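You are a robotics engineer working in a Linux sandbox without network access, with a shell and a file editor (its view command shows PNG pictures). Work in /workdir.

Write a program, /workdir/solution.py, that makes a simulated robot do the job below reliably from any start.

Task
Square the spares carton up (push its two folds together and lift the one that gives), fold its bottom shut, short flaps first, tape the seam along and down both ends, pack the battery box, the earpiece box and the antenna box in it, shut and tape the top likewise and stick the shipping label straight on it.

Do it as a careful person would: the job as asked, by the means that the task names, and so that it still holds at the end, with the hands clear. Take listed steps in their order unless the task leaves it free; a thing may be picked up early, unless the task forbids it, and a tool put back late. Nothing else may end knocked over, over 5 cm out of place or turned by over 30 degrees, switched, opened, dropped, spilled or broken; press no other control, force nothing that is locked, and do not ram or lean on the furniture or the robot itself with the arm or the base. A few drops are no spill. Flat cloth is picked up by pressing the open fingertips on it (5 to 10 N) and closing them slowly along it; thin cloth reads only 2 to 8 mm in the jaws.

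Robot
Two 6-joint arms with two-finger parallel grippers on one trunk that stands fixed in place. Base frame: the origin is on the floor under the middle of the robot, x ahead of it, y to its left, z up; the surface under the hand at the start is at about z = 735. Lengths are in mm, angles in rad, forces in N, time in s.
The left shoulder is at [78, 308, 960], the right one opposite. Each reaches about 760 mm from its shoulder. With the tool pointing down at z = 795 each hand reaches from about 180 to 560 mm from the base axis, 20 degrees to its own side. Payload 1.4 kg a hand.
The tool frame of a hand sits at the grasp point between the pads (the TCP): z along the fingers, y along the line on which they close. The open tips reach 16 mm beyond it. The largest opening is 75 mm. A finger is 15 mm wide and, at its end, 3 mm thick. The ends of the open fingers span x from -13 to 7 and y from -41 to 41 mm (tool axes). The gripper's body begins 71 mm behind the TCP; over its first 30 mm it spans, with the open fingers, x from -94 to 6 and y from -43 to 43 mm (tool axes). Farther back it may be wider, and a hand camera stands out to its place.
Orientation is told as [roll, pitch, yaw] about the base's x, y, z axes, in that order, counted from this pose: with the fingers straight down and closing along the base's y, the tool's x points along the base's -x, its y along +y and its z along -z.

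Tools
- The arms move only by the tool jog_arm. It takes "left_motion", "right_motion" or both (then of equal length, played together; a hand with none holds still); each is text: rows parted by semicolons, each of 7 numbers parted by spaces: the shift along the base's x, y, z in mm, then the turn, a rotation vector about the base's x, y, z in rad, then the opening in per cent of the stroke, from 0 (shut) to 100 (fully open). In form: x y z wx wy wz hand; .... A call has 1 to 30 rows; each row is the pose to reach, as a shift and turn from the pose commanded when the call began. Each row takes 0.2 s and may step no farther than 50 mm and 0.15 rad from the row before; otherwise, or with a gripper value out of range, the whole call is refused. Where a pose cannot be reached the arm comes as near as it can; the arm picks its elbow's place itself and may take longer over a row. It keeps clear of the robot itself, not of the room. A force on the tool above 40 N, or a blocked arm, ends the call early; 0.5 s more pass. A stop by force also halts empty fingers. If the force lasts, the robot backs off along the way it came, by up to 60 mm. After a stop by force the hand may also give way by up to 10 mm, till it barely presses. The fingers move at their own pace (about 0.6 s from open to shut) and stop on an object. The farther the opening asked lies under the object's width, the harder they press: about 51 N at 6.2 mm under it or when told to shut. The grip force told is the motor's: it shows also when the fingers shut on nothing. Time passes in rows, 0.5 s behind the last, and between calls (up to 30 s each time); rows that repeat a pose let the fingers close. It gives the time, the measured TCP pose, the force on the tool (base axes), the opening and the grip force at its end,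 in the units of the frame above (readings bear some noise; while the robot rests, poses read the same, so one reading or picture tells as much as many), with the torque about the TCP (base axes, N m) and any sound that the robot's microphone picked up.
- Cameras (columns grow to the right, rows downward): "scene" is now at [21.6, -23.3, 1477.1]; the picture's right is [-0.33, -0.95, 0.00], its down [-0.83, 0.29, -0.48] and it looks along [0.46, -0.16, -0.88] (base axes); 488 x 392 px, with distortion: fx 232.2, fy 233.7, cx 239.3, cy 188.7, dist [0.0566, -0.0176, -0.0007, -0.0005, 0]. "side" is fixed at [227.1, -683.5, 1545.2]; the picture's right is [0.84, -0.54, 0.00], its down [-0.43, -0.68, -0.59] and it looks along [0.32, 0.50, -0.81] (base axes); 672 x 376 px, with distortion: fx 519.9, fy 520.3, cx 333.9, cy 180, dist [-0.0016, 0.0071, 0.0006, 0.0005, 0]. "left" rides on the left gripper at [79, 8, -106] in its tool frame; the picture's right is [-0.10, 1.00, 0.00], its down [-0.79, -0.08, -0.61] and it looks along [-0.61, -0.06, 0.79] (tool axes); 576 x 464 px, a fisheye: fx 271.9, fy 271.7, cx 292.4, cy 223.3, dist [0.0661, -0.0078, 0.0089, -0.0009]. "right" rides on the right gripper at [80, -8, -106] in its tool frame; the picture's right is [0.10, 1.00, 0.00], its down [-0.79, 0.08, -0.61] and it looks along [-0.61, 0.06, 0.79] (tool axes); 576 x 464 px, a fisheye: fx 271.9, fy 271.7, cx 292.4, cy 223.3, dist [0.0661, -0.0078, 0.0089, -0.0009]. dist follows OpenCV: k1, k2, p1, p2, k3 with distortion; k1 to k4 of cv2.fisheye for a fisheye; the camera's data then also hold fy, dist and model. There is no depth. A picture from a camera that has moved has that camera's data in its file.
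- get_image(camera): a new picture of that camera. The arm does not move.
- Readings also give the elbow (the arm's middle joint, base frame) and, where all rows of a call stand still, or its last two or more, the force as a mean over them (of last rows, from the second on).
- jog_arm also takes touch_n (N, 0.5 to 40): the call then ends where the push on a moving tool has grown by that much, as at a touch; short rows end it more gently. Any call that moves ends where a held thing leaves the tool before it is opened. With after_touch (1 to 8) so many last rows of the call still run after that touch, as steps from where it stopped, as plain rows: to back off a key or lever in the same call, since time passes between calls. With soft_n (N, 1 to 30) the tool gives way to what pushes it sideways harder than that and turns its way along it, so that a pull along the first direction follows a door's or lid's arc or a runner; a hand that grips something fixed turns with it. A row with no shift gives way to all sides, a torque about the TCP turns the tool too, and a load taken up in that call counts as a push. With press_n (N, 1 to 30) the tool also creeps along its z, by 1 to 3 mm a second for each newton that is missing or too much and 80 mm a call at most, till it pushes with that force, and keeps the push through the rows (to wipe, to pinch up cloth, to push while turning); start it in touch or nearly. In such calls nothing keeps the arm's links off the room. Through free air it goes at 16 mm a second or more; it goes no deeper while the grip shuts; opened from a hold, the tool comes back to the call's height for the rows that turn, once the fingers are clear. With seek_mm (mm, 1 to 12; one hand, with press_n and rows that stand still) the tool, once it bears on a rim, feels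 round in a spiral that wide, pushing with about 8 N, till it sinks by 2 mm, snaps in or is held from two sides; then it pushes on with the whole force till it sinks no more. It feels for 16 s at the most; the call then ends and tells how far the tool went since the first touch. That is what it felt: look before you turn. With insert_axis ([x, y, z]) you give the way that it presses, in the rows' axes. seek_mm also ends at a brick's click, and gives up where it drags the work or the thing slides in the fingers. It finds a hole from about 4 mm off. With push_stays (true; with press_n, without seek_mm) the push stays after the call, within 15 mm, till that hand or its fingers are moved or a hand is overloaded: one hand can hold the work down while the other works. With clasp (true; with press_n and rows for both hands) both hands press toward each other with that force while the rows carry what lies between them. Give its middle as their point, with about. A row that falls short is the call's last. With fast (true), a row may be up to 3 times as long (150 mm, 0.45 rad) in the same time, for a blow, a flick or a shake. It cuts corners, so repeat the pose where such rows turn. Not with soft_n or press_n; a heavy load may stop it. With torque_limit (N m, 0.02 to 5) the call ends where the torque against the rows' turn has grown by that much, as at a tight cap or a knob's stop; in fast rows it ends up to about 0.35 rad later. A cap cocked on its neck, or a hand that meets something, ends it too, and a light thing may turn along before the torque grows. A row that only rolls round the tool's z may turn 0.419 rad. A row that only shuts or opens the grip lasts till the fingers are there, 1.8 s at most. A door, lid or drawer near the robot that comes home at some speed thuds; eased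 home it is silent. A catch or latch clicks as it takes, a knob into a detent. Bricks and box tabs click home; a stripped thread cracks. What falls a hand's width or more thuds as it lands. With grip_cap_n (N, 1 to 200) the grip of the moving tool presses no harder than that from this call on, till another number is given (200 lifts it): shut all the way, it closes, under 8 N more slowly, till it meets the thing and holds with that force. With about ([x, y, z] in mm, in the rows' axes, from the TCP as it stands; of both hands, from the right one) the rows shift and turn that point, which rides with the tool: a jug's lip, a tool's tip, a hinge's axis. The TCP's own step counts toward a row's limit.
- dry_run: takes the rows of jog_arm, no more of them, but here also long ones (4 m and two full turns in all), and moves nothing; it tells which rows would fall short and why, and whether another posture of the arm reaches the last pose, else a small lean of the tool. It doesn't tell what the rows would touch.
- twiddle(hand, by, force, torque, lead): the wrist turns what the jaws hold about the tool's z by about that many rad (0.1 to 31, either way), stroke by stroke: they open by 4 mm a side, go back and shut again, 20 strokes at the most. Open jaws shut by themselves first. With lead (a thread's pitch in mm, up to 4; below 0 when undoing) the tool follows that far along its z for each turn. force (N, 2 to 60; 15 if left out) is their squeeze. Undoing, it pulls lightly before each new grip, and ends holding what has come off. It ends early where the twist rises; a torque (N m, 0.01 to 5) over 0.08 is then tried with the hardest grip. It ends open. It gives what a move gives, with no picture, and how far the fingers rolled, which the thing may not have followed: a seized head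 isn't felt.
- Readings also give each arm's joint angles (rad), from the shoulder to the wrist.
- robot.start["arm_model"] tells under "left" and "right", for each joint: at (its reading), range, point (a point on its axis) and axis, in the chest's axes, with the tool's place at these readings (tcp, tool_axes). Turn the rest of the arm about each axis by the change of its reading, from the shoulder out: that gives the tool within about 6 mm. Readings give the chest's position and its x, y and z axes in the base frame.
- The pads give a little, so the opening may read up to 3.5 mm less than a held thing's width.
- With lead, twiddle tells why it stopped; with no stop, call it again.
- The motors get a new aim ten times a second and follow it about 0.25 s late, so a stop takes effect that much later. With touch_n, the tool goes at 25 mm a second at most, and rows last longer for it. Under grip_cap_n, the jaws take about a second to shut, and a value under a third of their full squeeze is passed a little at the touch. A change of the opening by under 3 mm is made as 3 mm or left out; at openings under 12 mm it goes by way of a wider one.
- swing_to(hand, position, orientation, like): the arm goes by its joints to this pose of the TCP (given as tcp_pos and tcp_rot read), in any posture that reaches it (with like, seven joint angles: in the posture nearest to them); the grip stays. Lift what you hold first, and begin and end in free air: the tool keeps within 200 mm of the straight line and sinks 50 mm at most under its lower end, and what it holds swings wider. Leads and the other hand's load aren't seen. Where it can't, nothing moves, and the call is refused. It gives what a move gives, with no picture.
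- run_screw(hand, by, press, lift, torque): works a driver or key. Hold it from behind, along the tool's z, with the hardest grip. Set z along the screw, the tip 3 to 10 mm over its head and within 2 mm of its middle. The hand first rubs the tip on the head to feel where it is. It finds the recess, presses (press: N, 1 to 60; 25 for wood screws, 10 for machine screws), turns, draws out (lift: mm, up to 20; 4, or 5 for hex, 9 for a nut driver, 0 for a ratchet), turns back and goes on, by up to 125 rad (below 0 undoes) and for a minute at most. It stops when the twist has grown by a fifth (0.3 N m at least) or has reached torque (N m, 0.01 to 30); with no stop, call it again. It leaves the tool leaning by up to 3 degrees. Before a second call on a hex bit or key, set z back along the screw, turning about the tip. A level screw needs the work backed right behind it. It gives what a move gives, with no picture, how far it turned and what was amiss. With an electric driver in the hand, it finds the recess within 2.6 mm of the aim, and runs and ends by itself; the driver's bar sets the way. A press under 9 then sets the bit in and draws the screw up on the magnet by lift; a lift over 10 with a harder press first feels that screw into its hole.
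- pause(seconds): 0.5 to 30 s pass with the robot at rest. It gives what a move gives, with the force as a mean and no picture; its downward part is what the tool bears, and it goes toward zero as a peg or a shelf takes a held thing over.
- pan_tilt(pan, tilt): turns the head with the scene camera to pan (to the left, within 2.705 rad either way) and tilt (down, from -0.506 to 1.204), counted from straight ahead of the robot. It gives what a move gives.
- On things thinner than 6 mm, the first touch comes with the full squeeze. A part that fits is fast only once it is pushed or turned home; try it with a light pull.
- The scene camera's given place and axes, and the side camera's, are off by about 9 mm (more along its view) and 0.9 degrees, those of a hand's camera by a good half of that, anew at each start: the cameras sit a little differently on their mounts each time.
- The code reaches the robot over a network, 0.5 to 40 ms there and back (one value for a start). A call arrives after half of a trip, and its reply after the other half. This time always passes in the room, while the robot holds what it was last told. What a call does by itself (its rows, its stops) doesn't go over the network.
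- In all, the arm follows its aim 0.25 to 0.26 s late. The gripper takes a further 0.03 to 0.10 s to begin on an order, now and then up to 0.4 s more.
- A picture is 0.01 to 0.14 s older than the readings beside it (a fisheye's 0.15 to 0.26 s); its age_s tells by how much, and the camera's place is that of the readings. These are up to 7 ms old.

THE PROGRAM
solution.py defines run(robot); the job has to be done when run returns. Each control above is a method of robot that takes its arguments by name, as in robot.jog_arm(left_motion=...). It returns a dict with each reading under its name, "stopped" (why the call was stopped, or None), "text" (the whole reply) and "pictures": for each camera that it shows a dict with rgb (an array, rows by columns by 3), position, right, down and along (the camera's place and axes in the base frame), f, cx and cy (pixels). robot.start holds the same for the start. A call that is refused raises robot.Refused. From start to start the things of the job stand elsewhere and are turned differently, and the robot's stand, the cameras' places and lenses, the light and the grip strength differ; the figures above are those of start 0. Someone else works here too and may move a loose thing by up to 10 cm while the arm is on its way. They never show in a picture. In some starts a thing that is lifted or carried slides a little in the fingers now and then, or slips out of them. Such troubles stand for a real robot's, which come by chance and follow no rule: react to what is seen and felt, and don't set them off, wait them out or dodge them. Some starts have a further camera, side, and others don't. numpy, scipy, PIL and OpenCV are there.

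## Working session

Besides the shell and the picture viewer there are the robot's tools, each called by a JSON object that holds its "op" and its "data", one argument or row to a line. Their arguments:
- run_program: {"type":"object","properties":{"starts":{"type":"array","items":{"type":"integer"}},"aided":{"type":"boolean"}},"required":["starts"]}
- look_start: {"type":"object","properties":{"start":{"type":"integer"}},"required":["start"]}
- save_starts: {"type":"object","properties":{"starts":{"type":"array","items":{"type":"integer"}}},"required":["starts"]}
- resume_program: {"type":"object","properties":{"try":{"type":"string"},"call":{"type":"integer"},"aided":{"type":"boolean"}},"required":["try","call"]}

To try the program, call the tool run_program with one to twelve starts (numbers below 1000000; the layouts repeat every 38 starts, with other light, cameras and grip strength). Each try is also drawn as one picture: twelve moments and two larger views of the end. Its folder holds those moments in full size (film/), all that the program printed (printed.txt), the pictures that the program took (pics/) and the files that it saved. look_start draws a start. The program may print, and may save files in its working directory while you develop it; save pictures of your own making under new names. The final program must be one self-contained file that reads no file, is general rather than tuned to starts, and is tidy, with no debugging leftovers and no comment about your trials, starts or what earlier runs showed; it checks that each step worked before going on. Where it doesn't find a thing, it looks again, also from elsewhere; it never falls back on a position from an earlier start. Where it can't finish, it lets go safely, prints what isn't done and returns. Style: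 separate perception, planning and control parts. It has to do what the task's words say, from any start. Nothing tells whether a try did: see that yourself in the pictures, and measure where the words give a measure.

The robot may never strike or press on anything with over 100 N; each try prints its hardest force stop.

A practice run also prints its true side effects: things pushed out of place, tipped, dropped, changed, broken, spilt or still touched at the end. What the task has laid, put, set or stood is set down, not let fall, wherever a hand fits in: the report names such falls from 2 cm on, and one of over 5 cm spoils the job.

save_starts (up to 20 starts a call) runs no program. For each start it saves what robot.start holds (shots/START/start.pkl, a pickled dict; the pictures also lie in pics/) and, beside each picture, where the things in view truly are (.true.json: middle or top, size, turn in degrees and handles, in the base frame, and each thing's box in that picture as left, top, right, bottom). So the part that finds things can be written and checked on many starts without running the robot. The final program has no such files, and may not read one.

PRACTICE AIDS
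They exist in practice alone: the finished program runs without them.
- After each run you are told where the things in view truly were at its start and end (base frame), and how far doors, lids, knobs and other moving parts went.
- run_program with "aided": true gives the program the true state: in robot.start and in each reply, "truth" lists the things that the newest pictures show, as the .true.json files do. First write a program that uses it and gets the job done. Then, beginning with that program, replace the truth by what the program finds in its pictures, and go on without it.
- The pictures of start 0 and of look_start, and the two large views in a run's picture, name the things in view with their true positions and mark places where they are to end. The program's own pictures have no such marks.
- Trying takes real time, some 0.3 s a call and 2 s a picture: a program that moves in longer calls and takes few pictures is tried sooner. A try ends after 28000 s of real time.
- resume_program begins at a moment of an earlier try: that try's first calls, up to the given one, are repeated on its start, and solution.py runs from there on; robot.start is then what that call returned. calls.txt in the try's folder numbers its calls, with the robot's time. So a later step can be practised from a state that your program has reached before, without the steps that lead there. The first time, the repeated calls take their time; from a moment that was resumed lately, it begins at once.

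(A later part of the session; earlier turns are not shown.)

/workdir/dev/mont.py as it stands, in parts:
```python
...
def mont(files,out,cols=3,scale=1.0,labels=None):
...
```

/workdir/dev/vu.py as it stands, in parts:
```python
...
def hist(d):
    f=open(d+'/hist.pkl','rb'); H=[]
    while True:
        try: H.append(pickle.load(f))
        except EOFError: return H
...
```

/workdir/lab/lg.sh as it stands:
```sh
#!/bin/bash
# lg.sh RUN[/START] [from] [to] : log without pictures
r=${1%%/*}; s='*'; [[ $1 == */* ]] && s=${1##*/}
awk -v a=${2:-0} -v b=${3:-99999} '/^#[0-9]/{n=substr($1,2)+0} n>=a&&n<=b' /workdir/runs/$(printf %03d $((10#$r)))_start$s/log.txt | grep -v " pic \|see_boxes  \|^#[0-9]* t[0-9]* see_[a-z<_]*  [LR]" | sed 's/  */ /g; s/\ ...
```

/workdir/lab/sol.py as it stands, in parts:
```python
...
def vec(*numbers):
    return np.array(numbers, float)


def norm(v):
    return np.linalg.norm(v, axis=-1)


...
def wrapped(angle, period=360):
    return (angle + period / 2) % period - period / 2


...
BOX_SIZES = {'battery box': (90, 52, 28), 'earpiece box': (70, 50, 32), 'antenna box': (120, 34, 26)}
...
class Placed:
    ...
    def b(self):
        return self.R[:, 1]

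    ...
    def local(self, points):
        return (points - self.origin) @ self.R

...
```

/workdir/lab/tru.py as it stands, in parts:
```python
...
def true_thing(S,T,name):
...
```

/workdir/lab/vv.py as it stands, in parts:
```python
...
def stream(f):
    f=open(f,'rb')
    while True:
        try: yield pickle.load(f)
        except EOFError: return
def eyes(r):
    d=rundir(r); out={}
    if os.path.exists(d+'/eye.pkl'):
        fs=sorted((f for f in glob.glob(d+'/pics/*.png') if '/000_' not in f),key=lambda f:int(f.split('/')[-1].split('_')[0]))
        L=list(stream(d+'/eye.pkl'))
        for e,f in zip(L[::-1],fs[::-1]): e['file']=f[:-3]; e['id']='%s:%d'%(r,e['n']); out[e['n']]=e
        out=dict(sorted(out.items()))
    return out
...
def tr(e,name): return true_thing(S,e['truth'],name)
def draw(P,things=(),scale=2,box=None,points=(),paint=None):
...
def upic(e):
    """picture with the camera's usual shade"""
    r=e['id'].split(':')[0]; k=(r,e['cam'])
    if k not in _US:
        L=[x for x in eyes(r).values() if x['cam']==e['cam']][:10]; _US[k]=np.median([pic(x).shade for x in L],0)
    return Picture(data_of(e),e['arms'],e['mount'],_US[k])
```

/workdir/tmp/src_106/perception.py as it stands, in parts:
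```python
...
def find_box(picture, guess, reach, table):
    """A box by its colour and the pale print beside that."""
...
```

```bash
cd /workdir; export OMP_NUM_THREADS=1 PYTHONPATH=$PYTHONPATH:lab:tmp; cat > tmp/a4.py <<'E'
from vv import *
E=eyes('106/18'); ns=[n for n in E if 477<n<500]
print([(n,E[n]['cam'],E[n]['who']) for n in ns])
ns=[ns[1],ns[-2],ns[-1]]
ims=[]
for n in ns:
    e=E[n]; P=upic(e); t=tr(E[ns[-1]],'antenna box')
    ims.append(draw(P,[t],3 if e['cam']=='scene' else 1.5,(t.origin,70 if e['cam']=='scene' else 140)))
mont(ims,'/tmp/v.png',3,1,[str(n) for n in ns])
E
python3 tmp/a4.py; sed -n '/^def find_box/,/^def find_flat/p' src/perception.py | head -80; grep -n "^def \|^class " src/perception.py
```

```text
[(480, 'scene', 'see_carton<see_standing'), (481, 'scene', 'see_box<see_boxes'), (483, 'scene', 'see_box<see_boxes'), (485, 'scene', 'see_box<see_boxes'), (489, 'scene', 'see_box<see_boxes'), (491, 'scene', 'see_box<see_boxes'), (493, 'scene', 'see_box<see_boxes'), (495, 'left', 'see_box<see_boxes'), (497, 'left', 'grip_box<take_box')]
def find_box(picture, guess, reach, table):
    """A box by its colour and the pale print beside that."""
    hue = picture.paint(guess.name)
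    paint = np.maximum(hue, picture.paint('pale')) * picture.spread(hue, guess, 70)
    paint = cv2.morphologyEx(paint, cv2.MORPH_CLOSE, np.ones((3, 3)), iterations=2)
    evidence = hue + paint - 0.55
    box, cover = picture.locate(guess, evidence, reach, range(0, 180, 10), table)
    starts = [picture.locate(box, evidence, 24, [box.yaw + turn])[0] for turn in (0, -7, 7, 45, 70, 90, 110, 135)]
    reaches = np.geomspace(max(4, picture.spans(box.origin, 10)), 1.5, 4).round(1)
    fits = [picture.refine(start, paint, dict(x=10, y=10, yaw=10), reaches, 4.0) for start in starts]
    box, shown, fitting = max(fits, key=lambda fit: picture.likeness(fit[0], paint))
    return box if cover > 0.12 and shown > 25 and fitting > (0.2 if picture.camera.fisheye else 0.4) else None


def is_hidden(picture, thing, screen):
    """Whether another thing hides a fair part of a thing's top."""
    rays = outline(thing.blocks()[0].grown(8).faces()[5:]) - picture.camera.position
    return (first_hits(picture.camera.position, unit(rays), screen.faces())[1] < norm(rays) - 30).mean() > 0.1


def find_feeder(picture, guess, reach, table):
    """The feeder by the white label in its dark frame."""
    white, dark = picture.paint('white'), picture.paint('dark')
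    evidence = 2 * dark * picture.spread(white, guess, 90) + white * picture.spread(dark, guess, 90) - 0.7
    feeder, cover = picture.locate(guess, evidence, reach, range(-45, 46, 10), replace(table, y=table.y - 40))
    label, _ = picture.locate(Label(feeder.x, feeder.y, 0), white - 0.3, 40, range(-48, 49, 6), cell=3.0)
    label, shown, fitting = picture.refine(label, white, dict(x=10, y=10, yaw=10), spacing=4.0)
    return feeder.put(label) if cover > 0.1 and shown > 40 and fitting > 0.5 else None


def find_gun(picture, guess, reach, yaws, table):
    paint = picture.paint('gun')
    gun, cover = picture.locate(guess, paint - 0.5, reach, yaws, table)
    gun, shown, fitting = picture.refine(gun, paint, dict(x=10, y=10, yaw=8), spacing=5.0)
    return gun if cover > 0.12 and shown > 30 and fitting > 0.4 else None


def find_flat(picture, guess, reach, yaws, table):
8:def first_hits(start, rays, faces):
19:def marked(faces, marks):
25:class Camera:
56:class Picture:
241:class Seeming:
260:def find_mount(picture):
272:def carried(data, read, true):
279:def trace_flat(picture, flat):
305:def find_fingertip(pictures, expected):
317:def fit_arm(hand, views, flat):
348:def find_table(picture):
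363:def find_leaflet(picture, table):
378:def find_box(picture, guess, reach, table):
392:def is_hidden(picture, thing, screen):
398:def find_feeder(picture, guess, reach, table):
408:def find_gun(picture, guess, reach, yaws, table):
415:def find_flat(picture, guess, reach, yaws, table):
433:def find_carton(picture, guess, reach, turn, table, doubts):
452:def find_again(picture, carton):
458:def has_moved(picture, thing, table):
470:def find_label(picture, carton):
479:def taped_share(picture, carton, start, end):
486:def find_roll(picture, carton):
494:def is_inside(picture, carton, name):
500:def find_likeliest(picture, guesses, turn, table):
510:def find_roller(picture, roller, axes):
```

View /tmp/v.png

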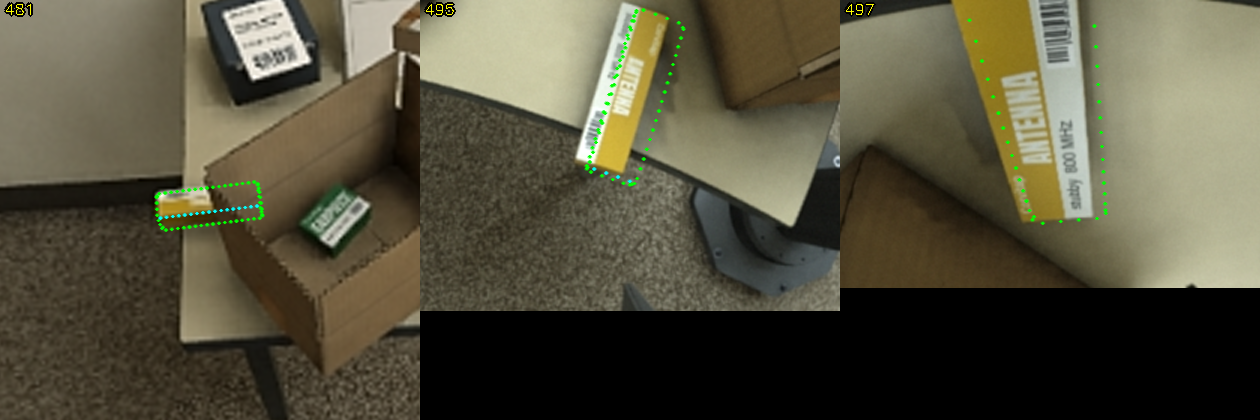

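```bash
cd /workdir; export OMP_NUM_THREADS=1 PYTHONPATH=$PYTHONPATH:lab:tmp; sed -n '/^def has_moved/,/^def find_label/p' src/perception.py; cat > tmp/a5.py <<'E'
from vv import *
import time
out=[]
for r in sys.argv[1:]:
  for d in sorted(glob.glob('runs/%s_*'%r)):
    rr='%d/%s'%(int(r),d.split('start')[1]); E=eyes(rr); H=list(stream(d+'/hist.pkl'))
    for n,e in E.items():
        if not e['who'].startswith('grip_box'): continue
        P=upic(e); tip=P.camera.position
        p=vec(*e['state']['left_tcp_pos'])
        name=min((k for k in BOX_SIZES if k in e['things']),key=lambda k:norm(e['things'][k].xy-p[:2]))
        box=e['things'][name]; t0=time.time(); f=find_box(P,box,25,e['things']['table']); dt=time.time()-t0
        t=tr(e,name)
        after=[h for h in H if h[0]==n+2][0][3]; T={x['name']:x for x in after.get('truth',[])}; t2=true_thing(S,T,name)
        fm=lambda b:'   none' if b is None or isinstance(b,str) else '%5.1f %5.1f %5.1f°'%(*box.local(b.origin)[:2],wrapped(b.yaw-box.yaw,180))
        print(rr,n,name[:3],'hover',fm(f),'| true',fm(t),'| gripped',fm(t2),'w%.0f %.1fs'%(after['left_width'],dt))
E
python3 tmp/a5.py 106 104
```

```text
def has_moved(picture, thing, table):
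    """Whether a thing lies well away from its place. Of a box, the colour tells enough."""
    if isinstance(thing, Box):
        block, = thing.blocks()
        paint = picture.paint(thing.name) > 0.6
        near, far = ((paint * picture.silhouette(block.grown(by).faces())).sum() for by in (18, 120))
        return near <= 0.9 * far
    paint = picture.paint('gun' if isinstance(thing, Gun) else 'brown') - 0.5
    seen, cover = picture.locate(thing, paint, 120, thing.yaw + vec(0, -6, 6, -14, 14, -25, 25), table)
    return not seen.near(thing, 22, 10) and cover > max(picture.locate(thing, paint, 12, [thing.yaw])[1] + 0.016, 0.08)


def find_label(picture, carton):
106/1 83 bat hover   1.7   3.5   0.2° | true   1.1   1.3  -0.1° | gripped   1.8   2.5  -0.1° w52 0.1s
106/1 94 ear hover   2.4   1.2  -1.0° | true   0.5   2.2   0.1° | gripped  -0.4   2.7   0.1° w49 0.1s
106/1 317 bat hover   2.0   4.0   0.3° | true   1.5   1.6  -0.0° | gripped   1.0   3.5  -1.0° w52 0.2s
106/1 337 bat hover  10.4   4.5  -0.5° | true   1.8   1.3  -0.5° | gripped   2.5   2.6  -0.5° w52 0.1s
106/1 358 ear hover  -0.2  -1.4   1.1° | true   0.2   2.3   1.0° | gripped  -0.2   3.7  -0.0° w49 0.1s
106/1 393 ant hover   8.3   1.5  -0.9° | true   1.1   2.1  -0.5° | gripped   1.1   2.1  -0.5° w33 0.1s
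106/18 92 bat hover    none | true   2.0   0.8  -1.0° | gripped   2.0   0.8  -1.0° w52 0.2s
106/18 121 ant hover  -1.0  -3.0  -0.6° | true   1.2   2.3   0.4° | gripped   1.0   7.3   0.4° w32 0.2s
106/18 392 bat hover   7.3   6.5  -1.5° | true   1.3   0.8  -1.0° | gripped   1.6  -3.3   2.0° w52 0.1s
106/18 446 ear hover  10.0   1.6  -1.3° | true   7.1  -5.2  -0.9° | gripped   6.6  -4.3  -0.9° w49 0.1s
106/18 497 ant hover   5.2  14.9  -2.2° | true   3.3  10.5  -0.4° | gripped   1.1  -4.4   4.6° w0 0.1s
106/18 523 ant hover   6.2  13.2  -1.7° | true   3.9   8.4  -0.1° | gripped   1.0  -9.4   4.9° w0 0.1s
106/18 549 ant hover   2.5  14.3  -1.7° | true   3.9   6.0  -0.4° | gripped   0.1  -8.5   3.6° w0 0.1s
106/2 83 ant hover   3.4  -1.6   0.3° | true   0.6  -3.9   0.3° | gripped   0.6  -0.3  -0.7° w35 0.1s
106/2 94 bat hover   4.7   3.8  -1.1° | true  -1.1   1.6  -1.5° | gripped  -1.2   4.7  -0.5° w52 0.1s
106/2 335 bat hover   4.4  -1.3  -1.0° | true   1.5  -3.7  -1.0° | gripped   1.6   1.6  -2.0° w52 0.1s
106/2 356 ear hover   2.2   5.0  -1.1° | true  -1.1  -0.4  -1.3° | gripped  -0.5  -3.5  -0.3° w49 0.1s
106/2 391 ant hover   9.4   0.1  -0.3° | true  -2.3  -1.0   0.3° | gripped  -2.8   2.1  -1.7° w33 0.1s
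106/27 83 bat hover  -3.7  -2.6  -0.4° | true  -1.9  -0.6   0.8° | gripped  -1.9  -0.6   0.8° w52 0.1s
106/31 83 bat hover   1.4  -1.7   3.7° | true  -1.8   0.0   0.6° | gripped  -2.5   0.8   0.6° w52 0.2s
106/31 94 ear hover  -4.6  -1.5  -3.7° | true  -2.8  -1.5   0.3° | gripped  -0.8   1.1  -3.7° w53 0.1s
106/31 105 ant hover  -1.0  -1.4  -1.4° | true  -2.3   1.1   0.3° | gripped  -2.3   4.1  -0.7° w33 0.2s
106/31 313 bat hover   5.0  -1.1  -1.0° | true  -2.3   0.3  -0.6° | gripped  -2.0   3.4  -0.6° w52 0.2s
106/31 334 ear hover   5.4   2.4   0.7° | true  -1.2  -1.7  -1.0° | gripped  -1.7  -5.8   0.0° w48 0.1s
106/31 369 ant hover  10.1  -5.6  -0.8° | true  -1.9   0.6   0.0° | gripped -30.8 -65.4  -3.0° w0 0.1s
106/31 393 ant hover   0.7  -2.8  -2.6° | true -10.6   1.3  -0.5° | gripped -10.7   3.3  -1.5° w33 0.1s
106/34 101 ear hover   2.9   4.5   1.4° | true   0.5   0.2   0.7° | gripped   0.8  -2.0  -0.3° w50 0.1s
106/34 112 ant hover   4.7  -5.3  -0.3° | true   0.7   0.0   0.4° | gripped   1.4   5.7   0.4° w33 0.2s
106/34 123 bat hover   5.7   0.1   0.5° | true  -0.6   0.1   1.3° | gripped  -0.1   2.0   0.3° w52 0.2s
106/34 374 bat hover   5.2  -2.5  -0.6° | true   0.8  -0.2   0.2° | gripped   1.5   3.4  -0.8° w52 0.2s
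106/34 395 ear hover  10.5  -2.0  -2.2° | true   0.4  -1.8  -1.4° | gripped   0.3   1.2  -1.4° w49 0.1s
106/34 430 ant hover  10.8  -5.8  -1.7° | true   1.3  -0.6   0.4° | gripped   1.3   5.8  -0.6° w32 0.1s
106/37 294 bat hover  -0.8  -1.2   2.8° | true  -3.0   0.1  -0.7° | gripped  -3.0   0.1  -0.7° w75 0.1s
106/37 307 bat hover    none | true  -3.0   0.1  -0.5° | gripped  -3.0   0.1  -0.5° w75 0.1sTraceback (most recent call last):
  File "/workdir/tmp/a5.py", line 14, in <module>
    after=[h for h in H if h[0]==n+2][0][3]; T={x['name']:x for x in after.get('truth',[])}; t2=true_thing(S,T,name)
          ~~~~~~~~~~~~~~~~~~~~~~~~~~~^^^
IndexError: list index out of range
```

```bash
cd /workdir; export OMP_NUM_THREADS=1 PYTHONPATH=$PYTHONPATH:lab:tmp; python3 lab/pk.py 106/4 | cut -c1-170 | tail -52; W=150 lab/lg.sh 106/4 414 472 | cut -c1-150
```

```text
323 gri -444 95 817 w72 (bat tip -14 0 68 t0)  
325 gri -443 95 747 w72  
326 gri -443 95 746 w52  
327 tak -444 93 813 w52 (bat tip -14 1 -1 t1)  
328 tak 55 4 1015 w52 bat 54 3 1013 y2 t20  
331 put 55 3 791 w52 bat 52 3 791 y1 t1  
332 put 41 -19 755 w52 bat 39 -18 756 y1 t0  
333 put 65 -17 757 w52  
334 put 45 -39 763 w52 bat 21 -42 763 y2 t15  
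335 put 46 -41 761 w62 bat 20 -43 755 y3 t3  
336 put 38 2 794 w62  
337 put 60 2 960 w62  
344 gri -302 99 817 w75  
346 gri -302 100 747 w75  
347 gri -302 99 746 w49 (ear tip -4 -4 -4 t0)  
348 tak -304 97 812 w49 (ear tip -4 -4 -2 t1)  
349 tak 59 4 1028 w49 ear 55 4 1025 y0 t24  
352 put 60 4 799 w49 ear 53 4 799 y1 t1  
353 put 42 24 757 w49 ear 36 21 758 y1 t1  
354 put 64 26 757 w49  
355 put 42 45 761 w49 ear 16 44 764 y1 t15  
356 put 45 47 762 w59 ear 18 48 757 y0 t4  
357 put 40 2 795 w59  
358 put 36 1 752 w0 ant -359 176 748 y34 t0  
372 put 42 1 796 w40 bat 18 -58 755 y-1 t3 ear 19 59 757 y0 t4 ant -356 182 748 y33 t0  
373 put 63 1 962 w40  
379 gri -335 197 818 w60 bat 15 -59 755 y-1 t3 ear 15 59 757 y0 t4 (ant tip 29 0 70 t0)  
381 gri -334 198 747 w60  
382 gri -335 196 746 w33 (ant tip 28 6 -1 t0)  
383 tak -336 194 813 w29 (ant tip -1 4 63 t2)  
384 tak -334 196 816 w0  d pose is now the measured one
385 tak 60 3 1031 w0 bat 18 -58 755 y-1 t3 ear 19 59 757 y0 t4  
386 let 60 2 1029 w0  
398 gri -309 210 817 w60 bat 15 -59 755 y-1 t3 ear 15 59 757 y0 t4 (ant tip 29 0 69 t0)  
400 gri -309 210 748 w60  
401 gri -309 209 747 w33 (ant tip 28 6 0 t0)  
402 tak -311 207 812 w33 (ant tip 29 5 0 t1)  
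403 tak 59 3 1026 w33 bat 18 -58 755 y-1 t3 ear 19 59 757 y0 t4 ant 37 1 1013 y-2 t22  
406 put 60 3 800 w33 ant 33 4 798 y-1 t0  
407 put 42 1 755 w33 ant 16 1 755 y-1 t0  
408 put 66 4 758 w33  
409 put 50 2 760 w33 ant 1 0 757 y1 t1  
410 put 50 2 759 w43  
411 put 40 1 796 w43  
412 put 60 2 959 w43  
450 let -64 104 925 w0 bat 21 -58 755 y0 t3  
511 let -68 99 921 w0  
 INSIDE antenna box True [2.6 -3.4 -81. ] (1, 0)
== 7 pack the boxes @414 t751 cpu66 real867
== 8 fold the top shut @414 t751 cpu66 real867
 SEE carton 439 -108 -60.9 U sk-3.2 LRFB 0 2 2 1 | true 438 -113 -61.0 U sk2.1 LRFB 0 0 1 ?
#417 t761 fold_short_flap R[511 -223 942] F[-3 -4 0] | 436 -110 -61.0 U sk2.1 LRFB 0 0 1 0
#418 t765 fold_short_flap R[467 -151 852] F[-2 -5 5] | 436 -110 -61.0 U sk2.1 LRFB 0 84 1 0
#419 t767 fold_short_flap R[475 -151 858] F[1 3 1] | 436 -110 -61.0 U sk2.1 LRFB 0 83 1 0
#420 t768 overfold_flap R[473 -149 858] F[0 -1 3] | 436 -110 -61.0 U sk2.1 LRFB 0 84 1 0
#421 t769 overfold_flap R[473 -148 846] F[-2 0 2] | 436 -110 -61.0 U sk2.1 LRFB 0 94 1 0
#422 t772 overfold_flap R[476 -162 794] F[-7 3 11] | 436 -110 -61.0 U sk2.1 LRFB ? 137 1 0
#423 t782 overfold_flap pause 
#424 t786 fold_short_flap R[487 -173 899] F[-2 -4 0] | 443 -116 -63.0 U sk2.1 LRFB 0 83 1 0
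== 8 fold the top shut @424 t786 cpu67 real898
 SEE carton 444 -113 -62.8 U sk-3.3 LRFB 0 94 3 1 | true 445 -118 -63.0 U sk2.1 LRFB 0 83 1 ?
#427 t796 fold_short_flap R[406 16 942] F[-4 -2 0] | 443 -116 -63.0 U sk2.1 LRFB 0 83 1 0
#428 t800 fold_short_flap R[436 -57 862] F[-3 4 7] | 443 -116 -63.0 U sk2.1 LRFB 73 119 0 0
#429 t802 fold_short_flap R[438 -53 871] F[4 1 3] | 443 -116 -63.0 U sk2.1 LRFB 71 83 0 0
#430 t803 overfold_flap R[442 -56 862] F[0 0 5] | 443 -116 -63.0 U sk2.1 LRFB 80 83 0 0
#431 t804 overfold_flap R[440 -60 851] F[-5 0 3] | 443 -116 -63.0 U sk2.1 LRFB 91 83 0 0
#432 t805 overfold_flap R[440 -58 847] F[-2 1 3] | 443 -116 -63.0 U sk2.1 LRFB 95 83 0 0
#433 t807 overfold_flap R[428 -45 781] F[2 -2 3] | 443 -116 -63.0 U sk2.1 LRFB 149 88 0 0
#434 t818 overfold_flap pause | 443 -116 -63.0 U sk2.1 LRFB 149 89 0 0
#435 t821 fold_short_flap R[429 -32 897] F[-1 1 -2] | 440 -107 -63.0 U sk2.1 LRFB 90 83 0 0
== 8 fold the top shut @435 t821 cpu70 real935
 SEE carton 442 -104 -62.2 U sk-3.3 LRFB 91 94 3 1 | true 442 -109 -63.0 U sk2.1 LRFB ? 83 0 ?
#438 t831 pinch L[479 -11 963] F[2 0 3] w45.0 | 440 -107 -63.0 U sk2.1 LRFB 90 83 0 0
#439 t832 pinch L[480 -12 920] F[-1 1 2] w45.0 
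#440 t834 pinch L[480 -11 918] F[0 0 1] w2.8 | 441 -107 -63.0 U sk2.1 LRFB 90 83 0 1
#441 t838 tow L[484 -47 920] F[0 1 2] w2.8 | 480 -151 -43.0 U sk2.1 LRFB 90 83 0 0
#442 t840 unpinch L[487 -45 919] F[-1 0 1] w44.6 
#443 t841 unpinch L[461 -23 957] F[2 -1 0] w44.6 
== 8 fold the top shut @443 t841 cpu72 real957
 SEE carton 480 -148 -42.9 U sk-3.4 LRFB 91 95 3 0 | true 480 -151 -43.0 U sk0.0 LRFB ? 83 0 ?
#446 t848 fold_long_flap L[494 -37 963] F[-2 3 1] | 480 -151 -43.0 U sk2.1 LRFB 90 83 0 0
#447 t849 fold_long_flap L[492 -33 936] F[-3 1 12] | 480 -151 -43.0 U sk2.1 LRFB 90 83 0 -2
#448 t851 fold_long_flap L[474 -52 934] F[3 4 13] | 480 -153 -43.0 U sk1.2 LRFB 90 83 0 11
#449 t852 fold_long_flap L[470 -55 933] F[-1 8 13] | 480 -154 -43.0 U sk0.9 LRFB 90 84 0 14
!! Trouble: the back flap does not give.
#450 t853 let_go L[473 -50 941] F[-1 2 0] | 476 -160 -41.0 U sk0.9 LRFB 90 83 0 5
#451 t854 free L[427 -60 947] F[2 -3 -1] | 470 -163 -37.0 U sk0.9 LRFB 90 83 0 2
#452 t856 free L[411 -60 1007] F[1 0 -2] 
#453 t859 free L[329 378 1010] F[-2 -2 -3] | 470 -163 -37.0 U sk0.0 LRFB ? 83 0 ?
== 8 fold the top shut @453 t859 cpu73 real973
 SEE carton 470 -160 -37.1 U sk-2.8 LRFB 91 95 2 1 | true 470 -163 -37.0 U sk0.0 LRFB ? 83 0 ?
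#455 t864 fold_short_flap R[522 -182 893] F[-3 -2 2] | 470 -163 -37.0 U sk0.9 LRFB 90 83 0 2
#456 t865 overfold_flap R[513 -181 848] F[4 2 1] | 470 -163 -37.0 U sk0.9 LRFB 90 93 0 2
#457 t866 overfold_flap R[514 -182 838] F[-2 -1 1] | 470 -163 -37.0 U sk0.9 LRFB 90 100 0 2
#458 t869 overfold_flap R[526 -194 790] F[-5 1 7] | 474 -165 -38.0 U sk0.9 LRFB 90 137 0 2
#459 t879 overfold_flap pause 
#460 t883 fold_short_flap R[544 -203 893] F[-4 -1 0] | 474 -165 -38.0 U sk0.9 LRFB 90 83 0 2
== 8 fold the top shut @460 t883 cpu75 real1000
 SEE carton 475 -162 -37.3 U sk-2.7 LRFB 91 54 2 1 | true 474 -165 -38.0 U sk0.0 LRFB ? 83 0 ?
#463 t893 fold_short_flap R[538 -194 910] F[4 1 1] | 474 -165 -38.0 U sk0.9 LRFB 90 83 0 2
#464 t895 fold_short_flap R[513 -193 840] F[3 0 4] | 474 -165 -38.0 U sk0.9 LRFB 142 95 0 2
#465 t897 fold_short_flap R[520 -185 841] F[-6 -3 2] | 468 -152 -42.0 U sk0.9 LRFB 90 100 0 2
#466 t898 overfold_flap R[517 -184 846] F[2 0 1] | 468 -152 -42.0 U sk0.9 LRFB 90 94 0 2
#467 t899 overfold_flap R[518 -185 839] F[-2 -1 1] | 468 -152 -42.0 U sk0.9 LRFB 90 102 0 2
#468 t901 overfold_flap R[533 -195 799] F[-8 0 12] | 477 -156 -43.0 U sk0.9 LRFB 90 137 0 2
#469 t912 overfold_flap pause 
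#470 t916 fold_short_flap R[548 -205 894] F[0 1 -1] | 477 -156 -43.0 U sk0.9 LRFB 90 83 0 2
== 8 fold the top shut @470 t916 cpu77 real1035
 SEE carton 478 -154 -42.2 U sk-2.6 LRFB 91 69 2 1 | true 477 -156 -43.0 U sk0.0 LRFB ? 83 0 ?
```

```bash
cd /workdir; export OMP_NUM_THREADS=1 PYTHONPATH=$PYTHONPATH:lab:tmp; W=150 lab/lg.sh 106/4 472 580 | grep -E "SEE|long|!!|==" | grep -v "^==" | cut -c1-130; cat lab/flaps.py | head -30; python3 lab/flaps.py 97 98 99 100 101 102 103 104 106 2>&1 | cut -c1-200 | tail -60
```

```text
 SEE carton 478 -154 -42.2 U sk-2.6 LRFB 91 69 2 1 | true 477 -156 -43.0 U sk0.0 LRFB ? 83 0 ?
 SEE carton 472 -142 -45.9 U sk-2.6 LRFB 91 87 2 1 | true 471 -144 -46.0 U sk0.0 LRFB ? 83 0 ?
 SEE carton 432 -119 -62.5 U sk-2.4 LRFB 92 87 2 2 | true 430 -122 -63.0 U sk0.9 LRFB ? 83 0 ?
 SEE carton 430 -107 -62.2 U sk-2.3 LRFB 94 87 2 2 | true 429 -110 -63.0 U sk0.9 LRFB ? 83 0 ?
 SEE carton 481 -150 -42.7 U sk-2.3 LRFB 94 87 2 1 | true 480 -152 -43.0 U sk0.0 LRFB ? 83 0 ?
#507 t1022 fold_long_flap L[492 -38 959] F[-4 4 1] | 480 -152 -43.0 U sk0.9 LRFB 92 83 0 1
#508 t1023 fold_long_flap L[489 -33 933] F[-3 2 12] | 480 -152 -43.0 U sk0.9 LRFB 92 83 0 -1
#509 t1025 fold_long_flap L[472 -52 930] F[-1 6 12] | 480 -152 -43.0 U sk0.9 LRFB 92 83 0 14
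#510 t1026 fold_long_flap L[468 -56 928] F[-1 7 14] | 480 -153 -43.0 U sk0.7 LRFB 92 84 0 17
!! Trouble: the back flap does not give.
 SEE carton 470 -161 -35.9 U sk-2.2 LRFB 94 87 2 4 | true 470 -164 -36.0 U sk0.0 LRFB ? 83 0 ?
 SEE carton 476 -163 -36.2 U sk-2.1 LRFB 94 81 2 5 | true 474 -166 -36.0 U sk0.0 LRFB ? 83 0 ?
 SEE carton 485 -167 -36.8 U sk-2.1 LRFB 94 44 2 4 | true 484 -170 -37.0 U sk0.0 LRFB ? 83 0 ?
 SEE carton 487 -159 -41.3 U sk-2.1 LRFB 94 66 2 5 | true 486 -162 -42.0 U sk0.0 LRFB ? 83 0 ?
 SEE carton 433 -123 -62.7 U sk-2.1 LRFB 94 67 2 5 | true 432 -126 -63.0 U sk0.6 LRFB ? 83 0 ?
 SEE carton 430 -112 -63.1 U sk-2.0 LRFB 95 72 2 5 | true 429 -114 -63.0 U sk0.6 LRFB ? 83 0 ?
 SEE carton 483 -148 -42.7 U sk-2.1 LRFB 95 77 2 5 | true 481 -150 -43.0 U sk0.0 LRFB ? 83 0 ?
#566 t1196 fold_long_flap L[504 -39 964] F[-2 2 1] | 481 -150 -43.0 U sk0.6 LRFB 92 83 0 5
#567 t1197 fold_long_flap L[498 -36 934] F[-4 4 13] | 481 -150 -43.0 U sk0.6 LRFB 92 83 0 4
#568 t1199 fold_long_flap L[480 -57 929] F[0 6 14] | 482 -152 -43.0 U sk0.3 LRFB 92 84 0 20
#569 t1200 fold_long_flap L[459 -83 906] F[-2 2 8] | 482 -153 -43.0 U sk-0.3 LRFB 92 87 0 50
#570 t1201 fold_long_flap L[441 -82 860] F[0 1 9] | 482 -153 -43.0 U sk-0.3 LRFB 92 90 0 90
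#571 t1203 fold_long_flap L[447 -98 861] F[-3 2 14] 
#572 t1210 fold_long_flap pause 
#573 t1213 fold_long_flap L[463 -94 963] F[5 -4 1] | 484 -155 -43.0 U sk-0.3 LRFB 92 87 0 53
!! Not done: fold the top shut; tape the top; stick the label on; put the tape gun back
"""flaps.py RUN...: short flap overfolds"""
from vv import *
import re
for r in sys.argv[1:]:
  for d in sorted(glob.glob('/workdir/runs/%03d_start*'%int(r))):
    out=[]; cur=None; last=None; step=0; seen=None
    for l in open(d+'/log.txt'):
        m=re.search(r'\| (\d+) (-?\d+) (-?[\d.]+) ([BU]) sk\S+ LRFB (\S+) (\S+) (\S+) (\S+)\s*$',l)
        if l.startswith('#') and m: last=m.groups()
        if 'SEE carton' in l and 'LRFB' in l:
            s=re.search(r'carton (\d+) (-?\d+) (-?[\d.]+) . sk\S+ LRFB (\S+) (\S+)',l); seen=s.groups()
            if cur and 'rest' in cur:
                out.append('%s%s %s>%s(%s) e%d s%d'%(cur['rim'],'LR'[cur['i']],cur['max'],cur['rest'],seen[3+cur['i']],cur['err'],cur['slide'])); cur=None
        if 'fold_short_flap' in l and 'overfold_flap' not in l and l.startswith('#') and ' pic ' not in l:
            if cur is None: cur=dict(start=last,seen=seen)
            elif 'max' in cur: cur['rest']=last[4+cur['i']]
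        if 'overfold_flap' in l and 'pause' in l and cur:
            a=[float(x) if x!='?' else 0 for x in last[4:6]]; i=int(np.argmax(a)); yaw=float(last[2]); o=vec(cos(yaw),sin(yaw))*(2*i-1)
            cur.update(i=i,max=last[4+i],rim=last[3],slide=(vec(*map(float,last[:2]))-vec(*map(float,cur['start'][:2])))@o,err=(vec(*map(float,cur['seen'][:2]))-vec(*map(float,cur['start'][:2])))@o)
        if l.startswith('!!') and 'flap' in l: out.append('!!'+l[15:40].strip()); cur=None
    print(d[-11:].replace('_start','/'),' | '.join(out))
098/10 BR 143>84(87) e3 s8 | BL 147>89(90) e-2 s0 | UR 149>90(95) e2 s0 | UL 139>84(87) e-2 s0
098/11 BR 149>95(98) e3 s0 | BL 146>89(89) e-3 s0 | UR 113>68(35) e2 s0 | UR 113>68(70) e3 s0 | UR 68>68(69) e2 s65 | UL 140>84(84) e-1 s0 | !!back flap does not give. | UR 116>70(45) e5 s13 | UR 155>
098/18 BR 145>93(96) e2 s0 | BL 143>87(87) e0 s8
/098/2 BR 150>91(94) e0 s0 | BL 144>88(88) e1 s-1
098/27 BR 148>90(92) e2 s1 | BL 147>89(89) e0 s0 | UR 116>70(83) e1 s14 | UR 116>70(82) e0 s16 | UL 144>87(88) e0 s0 | !!back flap does not give. | UR 116>70(47) e0 s20 | UR 116>70(72) e2 s16 | UL 128
/098/3 BR 151>98(101) e3 s0 | BL 142>86(86) e-3 s7
/098/4 BR 148>95(100) e0 s1 | BL 143>84(86) e0 s9
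/098/8 BR 148>96(99) e1 s2 | BL 141>83(85) e0 s7 | UR 148>90(86) e0 s0 | UL 139>84(86) e0 s0
/098/9 BR 149>91(94) e2 s0 | BL 148>90(90) e0 s0 | UR 148>90(94) e1 s0 | UL 148>90(90) e-1 s0
099/27 
100/27 
101/27 
102/12 BR 150>96(99) e3 s0 | BL 148>90(89) e-2 s0 | UR 150>91(88) e2 s0 | UL 147>89(89) e-2 s0
102/13 BR 142>84(88) e-1 s8 | BL 145>88(89) e1 s-1
102/14 BR 149>90(94) e1 s0 | BL 148>90(90) e0 s-1 | UR 148>90(93) e0 s0 | UL 139>84(86) e-1 s0
102/15 BR 147>93(96) e2 s0 | BL 138>81(84) e-3 s13 | !!back flap does not give. | BR 147>89(91) e5 s0 | !!flap is not between the | !!flap is not between the | !!flap is not between the
102/16 BR 147>89(92) e-1 s0 | BL 149>91(92) e2 s-1 | UR 147>90(91) e-1 s0 | UL 148>90(91) e3 s0
102/17 BR 145>88(91) e4 s1 | BL 145>88(88) e-2 s0 | UR 145>88(89) e1 s0 | UL 146>88(84) e-1 s0
102/19 BR 148>90(92) e2 s0 | BL 147>89(88) e-2 s0 | UR 148>90(86) e1 s0 | UL 146>89(81) e-2 s0 | UL 148>90(81) e-1 s0
102/20 BR 151>92(95) e1 s0 | BL 147>89(90) e0 s0 | UR 149>90(92) e0 s0 | UL 147>89(87) e0 s0
102/21 BR 147>89(92) e2 s0 | BL 146>88(89) e-2 s0 | UR 147>89(92) e1 s0 | UL 147>89(90) e-2 s0
102/22 BR 148>90(93) e2 s0 | BL 147>89(89) e0 s-1 | UR 148>90(92) e0 s0 | UL 146>88(87) e0 s0
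102/23 BR 140>82(85) e1 s19 | BL 147>89(90) e-2 s-2 | UR 150>91(95) e1 s0 | UL 147>89(92) e-1 s0
102/25 BR 148>90(92) e2 s0 | BL 148>90(90) e0 s0 | UR 148>90(94) e0 s0 | UL 147>89(86) e0 s0
103/13 BR 147>88(91) e-1 s4 | BL 146>88(90) e1 s2 | UR 134>81(84) e-1 s0 | UR 134>81(85) e-1 s0 | UL 145>88(88) e1 s0
103/24 BR 143>85(88) e1 s7 | BL 148>90(90) e0 s-1 | UR 147>89(95) e0 s0 | UL 147>89(86) e0 s0 | UL 148>90(85) e0 s0
103/26 
103/28 BR 142>76(79) e1 s18 | BR 145>90(94) e1 s13 | BL 146>88(88) e0 s6 | UR 139>84(87) e0 s0 | UR 140>85(87) e-1 s0 | UL 147>89(87) e0 s0 | UL 148>91(90) e1 s0
103/29 BR 148>90(92) e4 s-1 | BL 145>86(86) e-5 s12 | BL 153>93(86) e-4 s0 | UR 148>90(88) e3 s0 | UL 140>85(87) e-4 s0 | UL 140>85(87) e-4 s0
103/30 BR 148>90(93) e2 s0 | BL 151>92(91) e-3 s-1 | UR 134>81(83) e1 s0 | UR 134>81(84) e1 s0 | UL 149>90(83) e0 s0 | UL 148>90(83) e-1 s0
103/31 BR 146>94(98) e0 s8 | BL 146>88(88) e0 s8 | UR 150>91(96) e0 s0 | UL 150>91(92) e0 s0
103/32 BR 145>88(90) e2 s0 | BL 148>90(90) e-3 s-1 | UR 146>88(89) e1 s0 | UL 147>89(88) e-1 s0
103/33 BR 150>91(94) e0 s0 | BL 147>89(89) e0 s0 | UR 149>91(84) e0 s0 | UR 150>91(96) e0 s0 | UL 147>89(85) e0 s0 | UL 147>90(87) e-1 s0
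103/34 
103/35 BR 149>91(94) e2 s0 | BL 151>92(93) e-1 s0 | UR 139>84(86) e0 s0 | UR 140>85(86) e0 s0 | UL 150>91(94) e0 s-2 | !!back flap does not give. | UR 139>85(85) e2 s0 | UR 139>85(44) e2 s0 | UR 139>8
103/36 BR 146>89(91) e3 s0 | BL 146>88(89) e-3 s0 | UR 146>89(90) e1 s0 | UL 145>88(86) e-2 s0 | UL 147>90(85) e-2 s0
/104/0 BR 142>85(88) e0 s11 | BL 142>85(85) e0 s8 | BL 148>90(90) e2 s0 | UR 149>91(98) e-1 s0 | UL 147>89(84) e2 s0 | UL 149>91(86) e1 s0
104/15 BR 144>86(88) e2 s4 | BL 139>82(85) e-3 s14 | BL 148>91(92) e-3 s0 | UR 147>89(90) e1 s0 | UL 139>84(86) e-1 s0 | UL 139>85(88) e-2 s0
104/18 !!flap is not between the | !!flap is not between the | !!flap is not between the
/104/2 BR 146>87(89) e0 s7 | BL 146>89(89) e1 s-1 | UR 151>92(86) e-1 s0 | UR 152>93(97) e-2 s0 | UL 145>88(85) e0 s0 | UL 146>89(86) e0 s0
104/24 BR 143>87(91) e2 s9 | BL 146>89(88) e-1 s0 | UR 149>90(96) e1 s0 | UL 147>89(88) e-2 s0
104/26 BR 145>86(88) e1 s10 | BL 148>90(89) e0 s-1 | UR 150>91(92) e-1 s0 | UL 140>84(83) e1 s0 | UL 140>85(84) e1 s0
104/27 
104/28 BR 143>91(94) e1 s14 | BL 145>88(88) e0 s7 | UR 150>91(89) e0 s0 | UL 148>90(86) e0 s0 | UL 150>91(76) e0 s0 | UL 150>92(80) e0 s0
/104/3 BR 151>92(94) e3 s0 | BL 145>90(87) e-2 s6 | BL 146>89(86) e-1 s5 | UR 134>81(83) e2 s0 | UR 134>81(83) e2 s0 | UL 146>89(88) e-2 s0
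104/31 BR 144>92(94) e0 s8 | BL 145>88(88) e1 s6 | UR 149>90(92) e1 s0 | UL 151>92(42) e0 s0 | UL 155>95(96) e0 s-5
104/34 BR 142>85(89) e0 s16 | BL 144>87(89) e-1 s0 | UR 148>90(92) e0 s0 | UL 144>87(84) e1 s0 | UL 146>89(87) e1 s0
104/37 BR 149>90(93) e2 s0 | BL 150>91(92) e-1 s0
/106/1 BR 149>89(92) e1 s4 | BL 149>90(90) e-1 s0 | UR 151>92(90) e0 s0 | UL 148>90(91) e0 s0
106/18 BR 147>95(97) e2 s0 | BL 144>88(88) e-2 s7
/106/2 BR 150>91(96) e0 s0 | BL 147>89(90) e1 s0 | UR 148>90(95) e0 s0 | UL 145>88(86) e0 s0 | UL 146>89(84) e1 s0
106/27 
106/31 BR 149>98(100) e0 s1 | BL 146>89(89) e1 s5 | UR 150>91(95) e0 s0 | UL 151>92(92) e0 s0
106/34 BR 138>72(75) e0 s21 | BR 142>86(90) e0 s14 | BL 145>88(90) e0 s0 | UR 149>90(96) e0 s0 | UL 144>88(85) e0 s0 | UL 146>89(83) e0 s0
106/37 BR 149>91(93) e2 s0 | BL 148>90(91) e-1 s-1
/106/4 BR 145>92(96) e0 s7 | BL 150>90(92) e1 s1 | UR 137>83(94) e0 s0 | UL 149>90(91) e2 s0 | !!back flap does not give. | UR 137>83(54) e-1 s4 | UR 137>83(69) e-1 s-3 | UR 137>83(87) e0 s-13 | UL 15
/106/5 BR 140>87(90) e0 s17 | BL 146>89(88) e0 s0 | UR 149>91(93) e0 s0 | UL 146>89(85) e0 s0 | UL 148>90(85) e0 s0
/106/6 BR 143>87(90) e2 s14 | BL 141>83(84) e0 s12 | BL 148>90(90) e0 s0 | UR 150>91(91) e0 s0 | UL 147>89(83) e0 s0 | UL 148>90(82) e0 s0
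/106/7 BR 147>89(91) e1 s4 | BL 142>85(86) e-1 s7 | BL 149>91(91) e-1 s0 | UR 149>91(91) e-1 s0 | UL 147>89(87) e0 s0 | UL 148>90(87) e1 s0
/106/8 BR 144>90(93) e1 s13 | BL 145>88(88) e0 s1 | UR 150>91(96) e0 s0 | UL 146>89(85) e-1 s0 | UL 149>91(83) e0 s0
```

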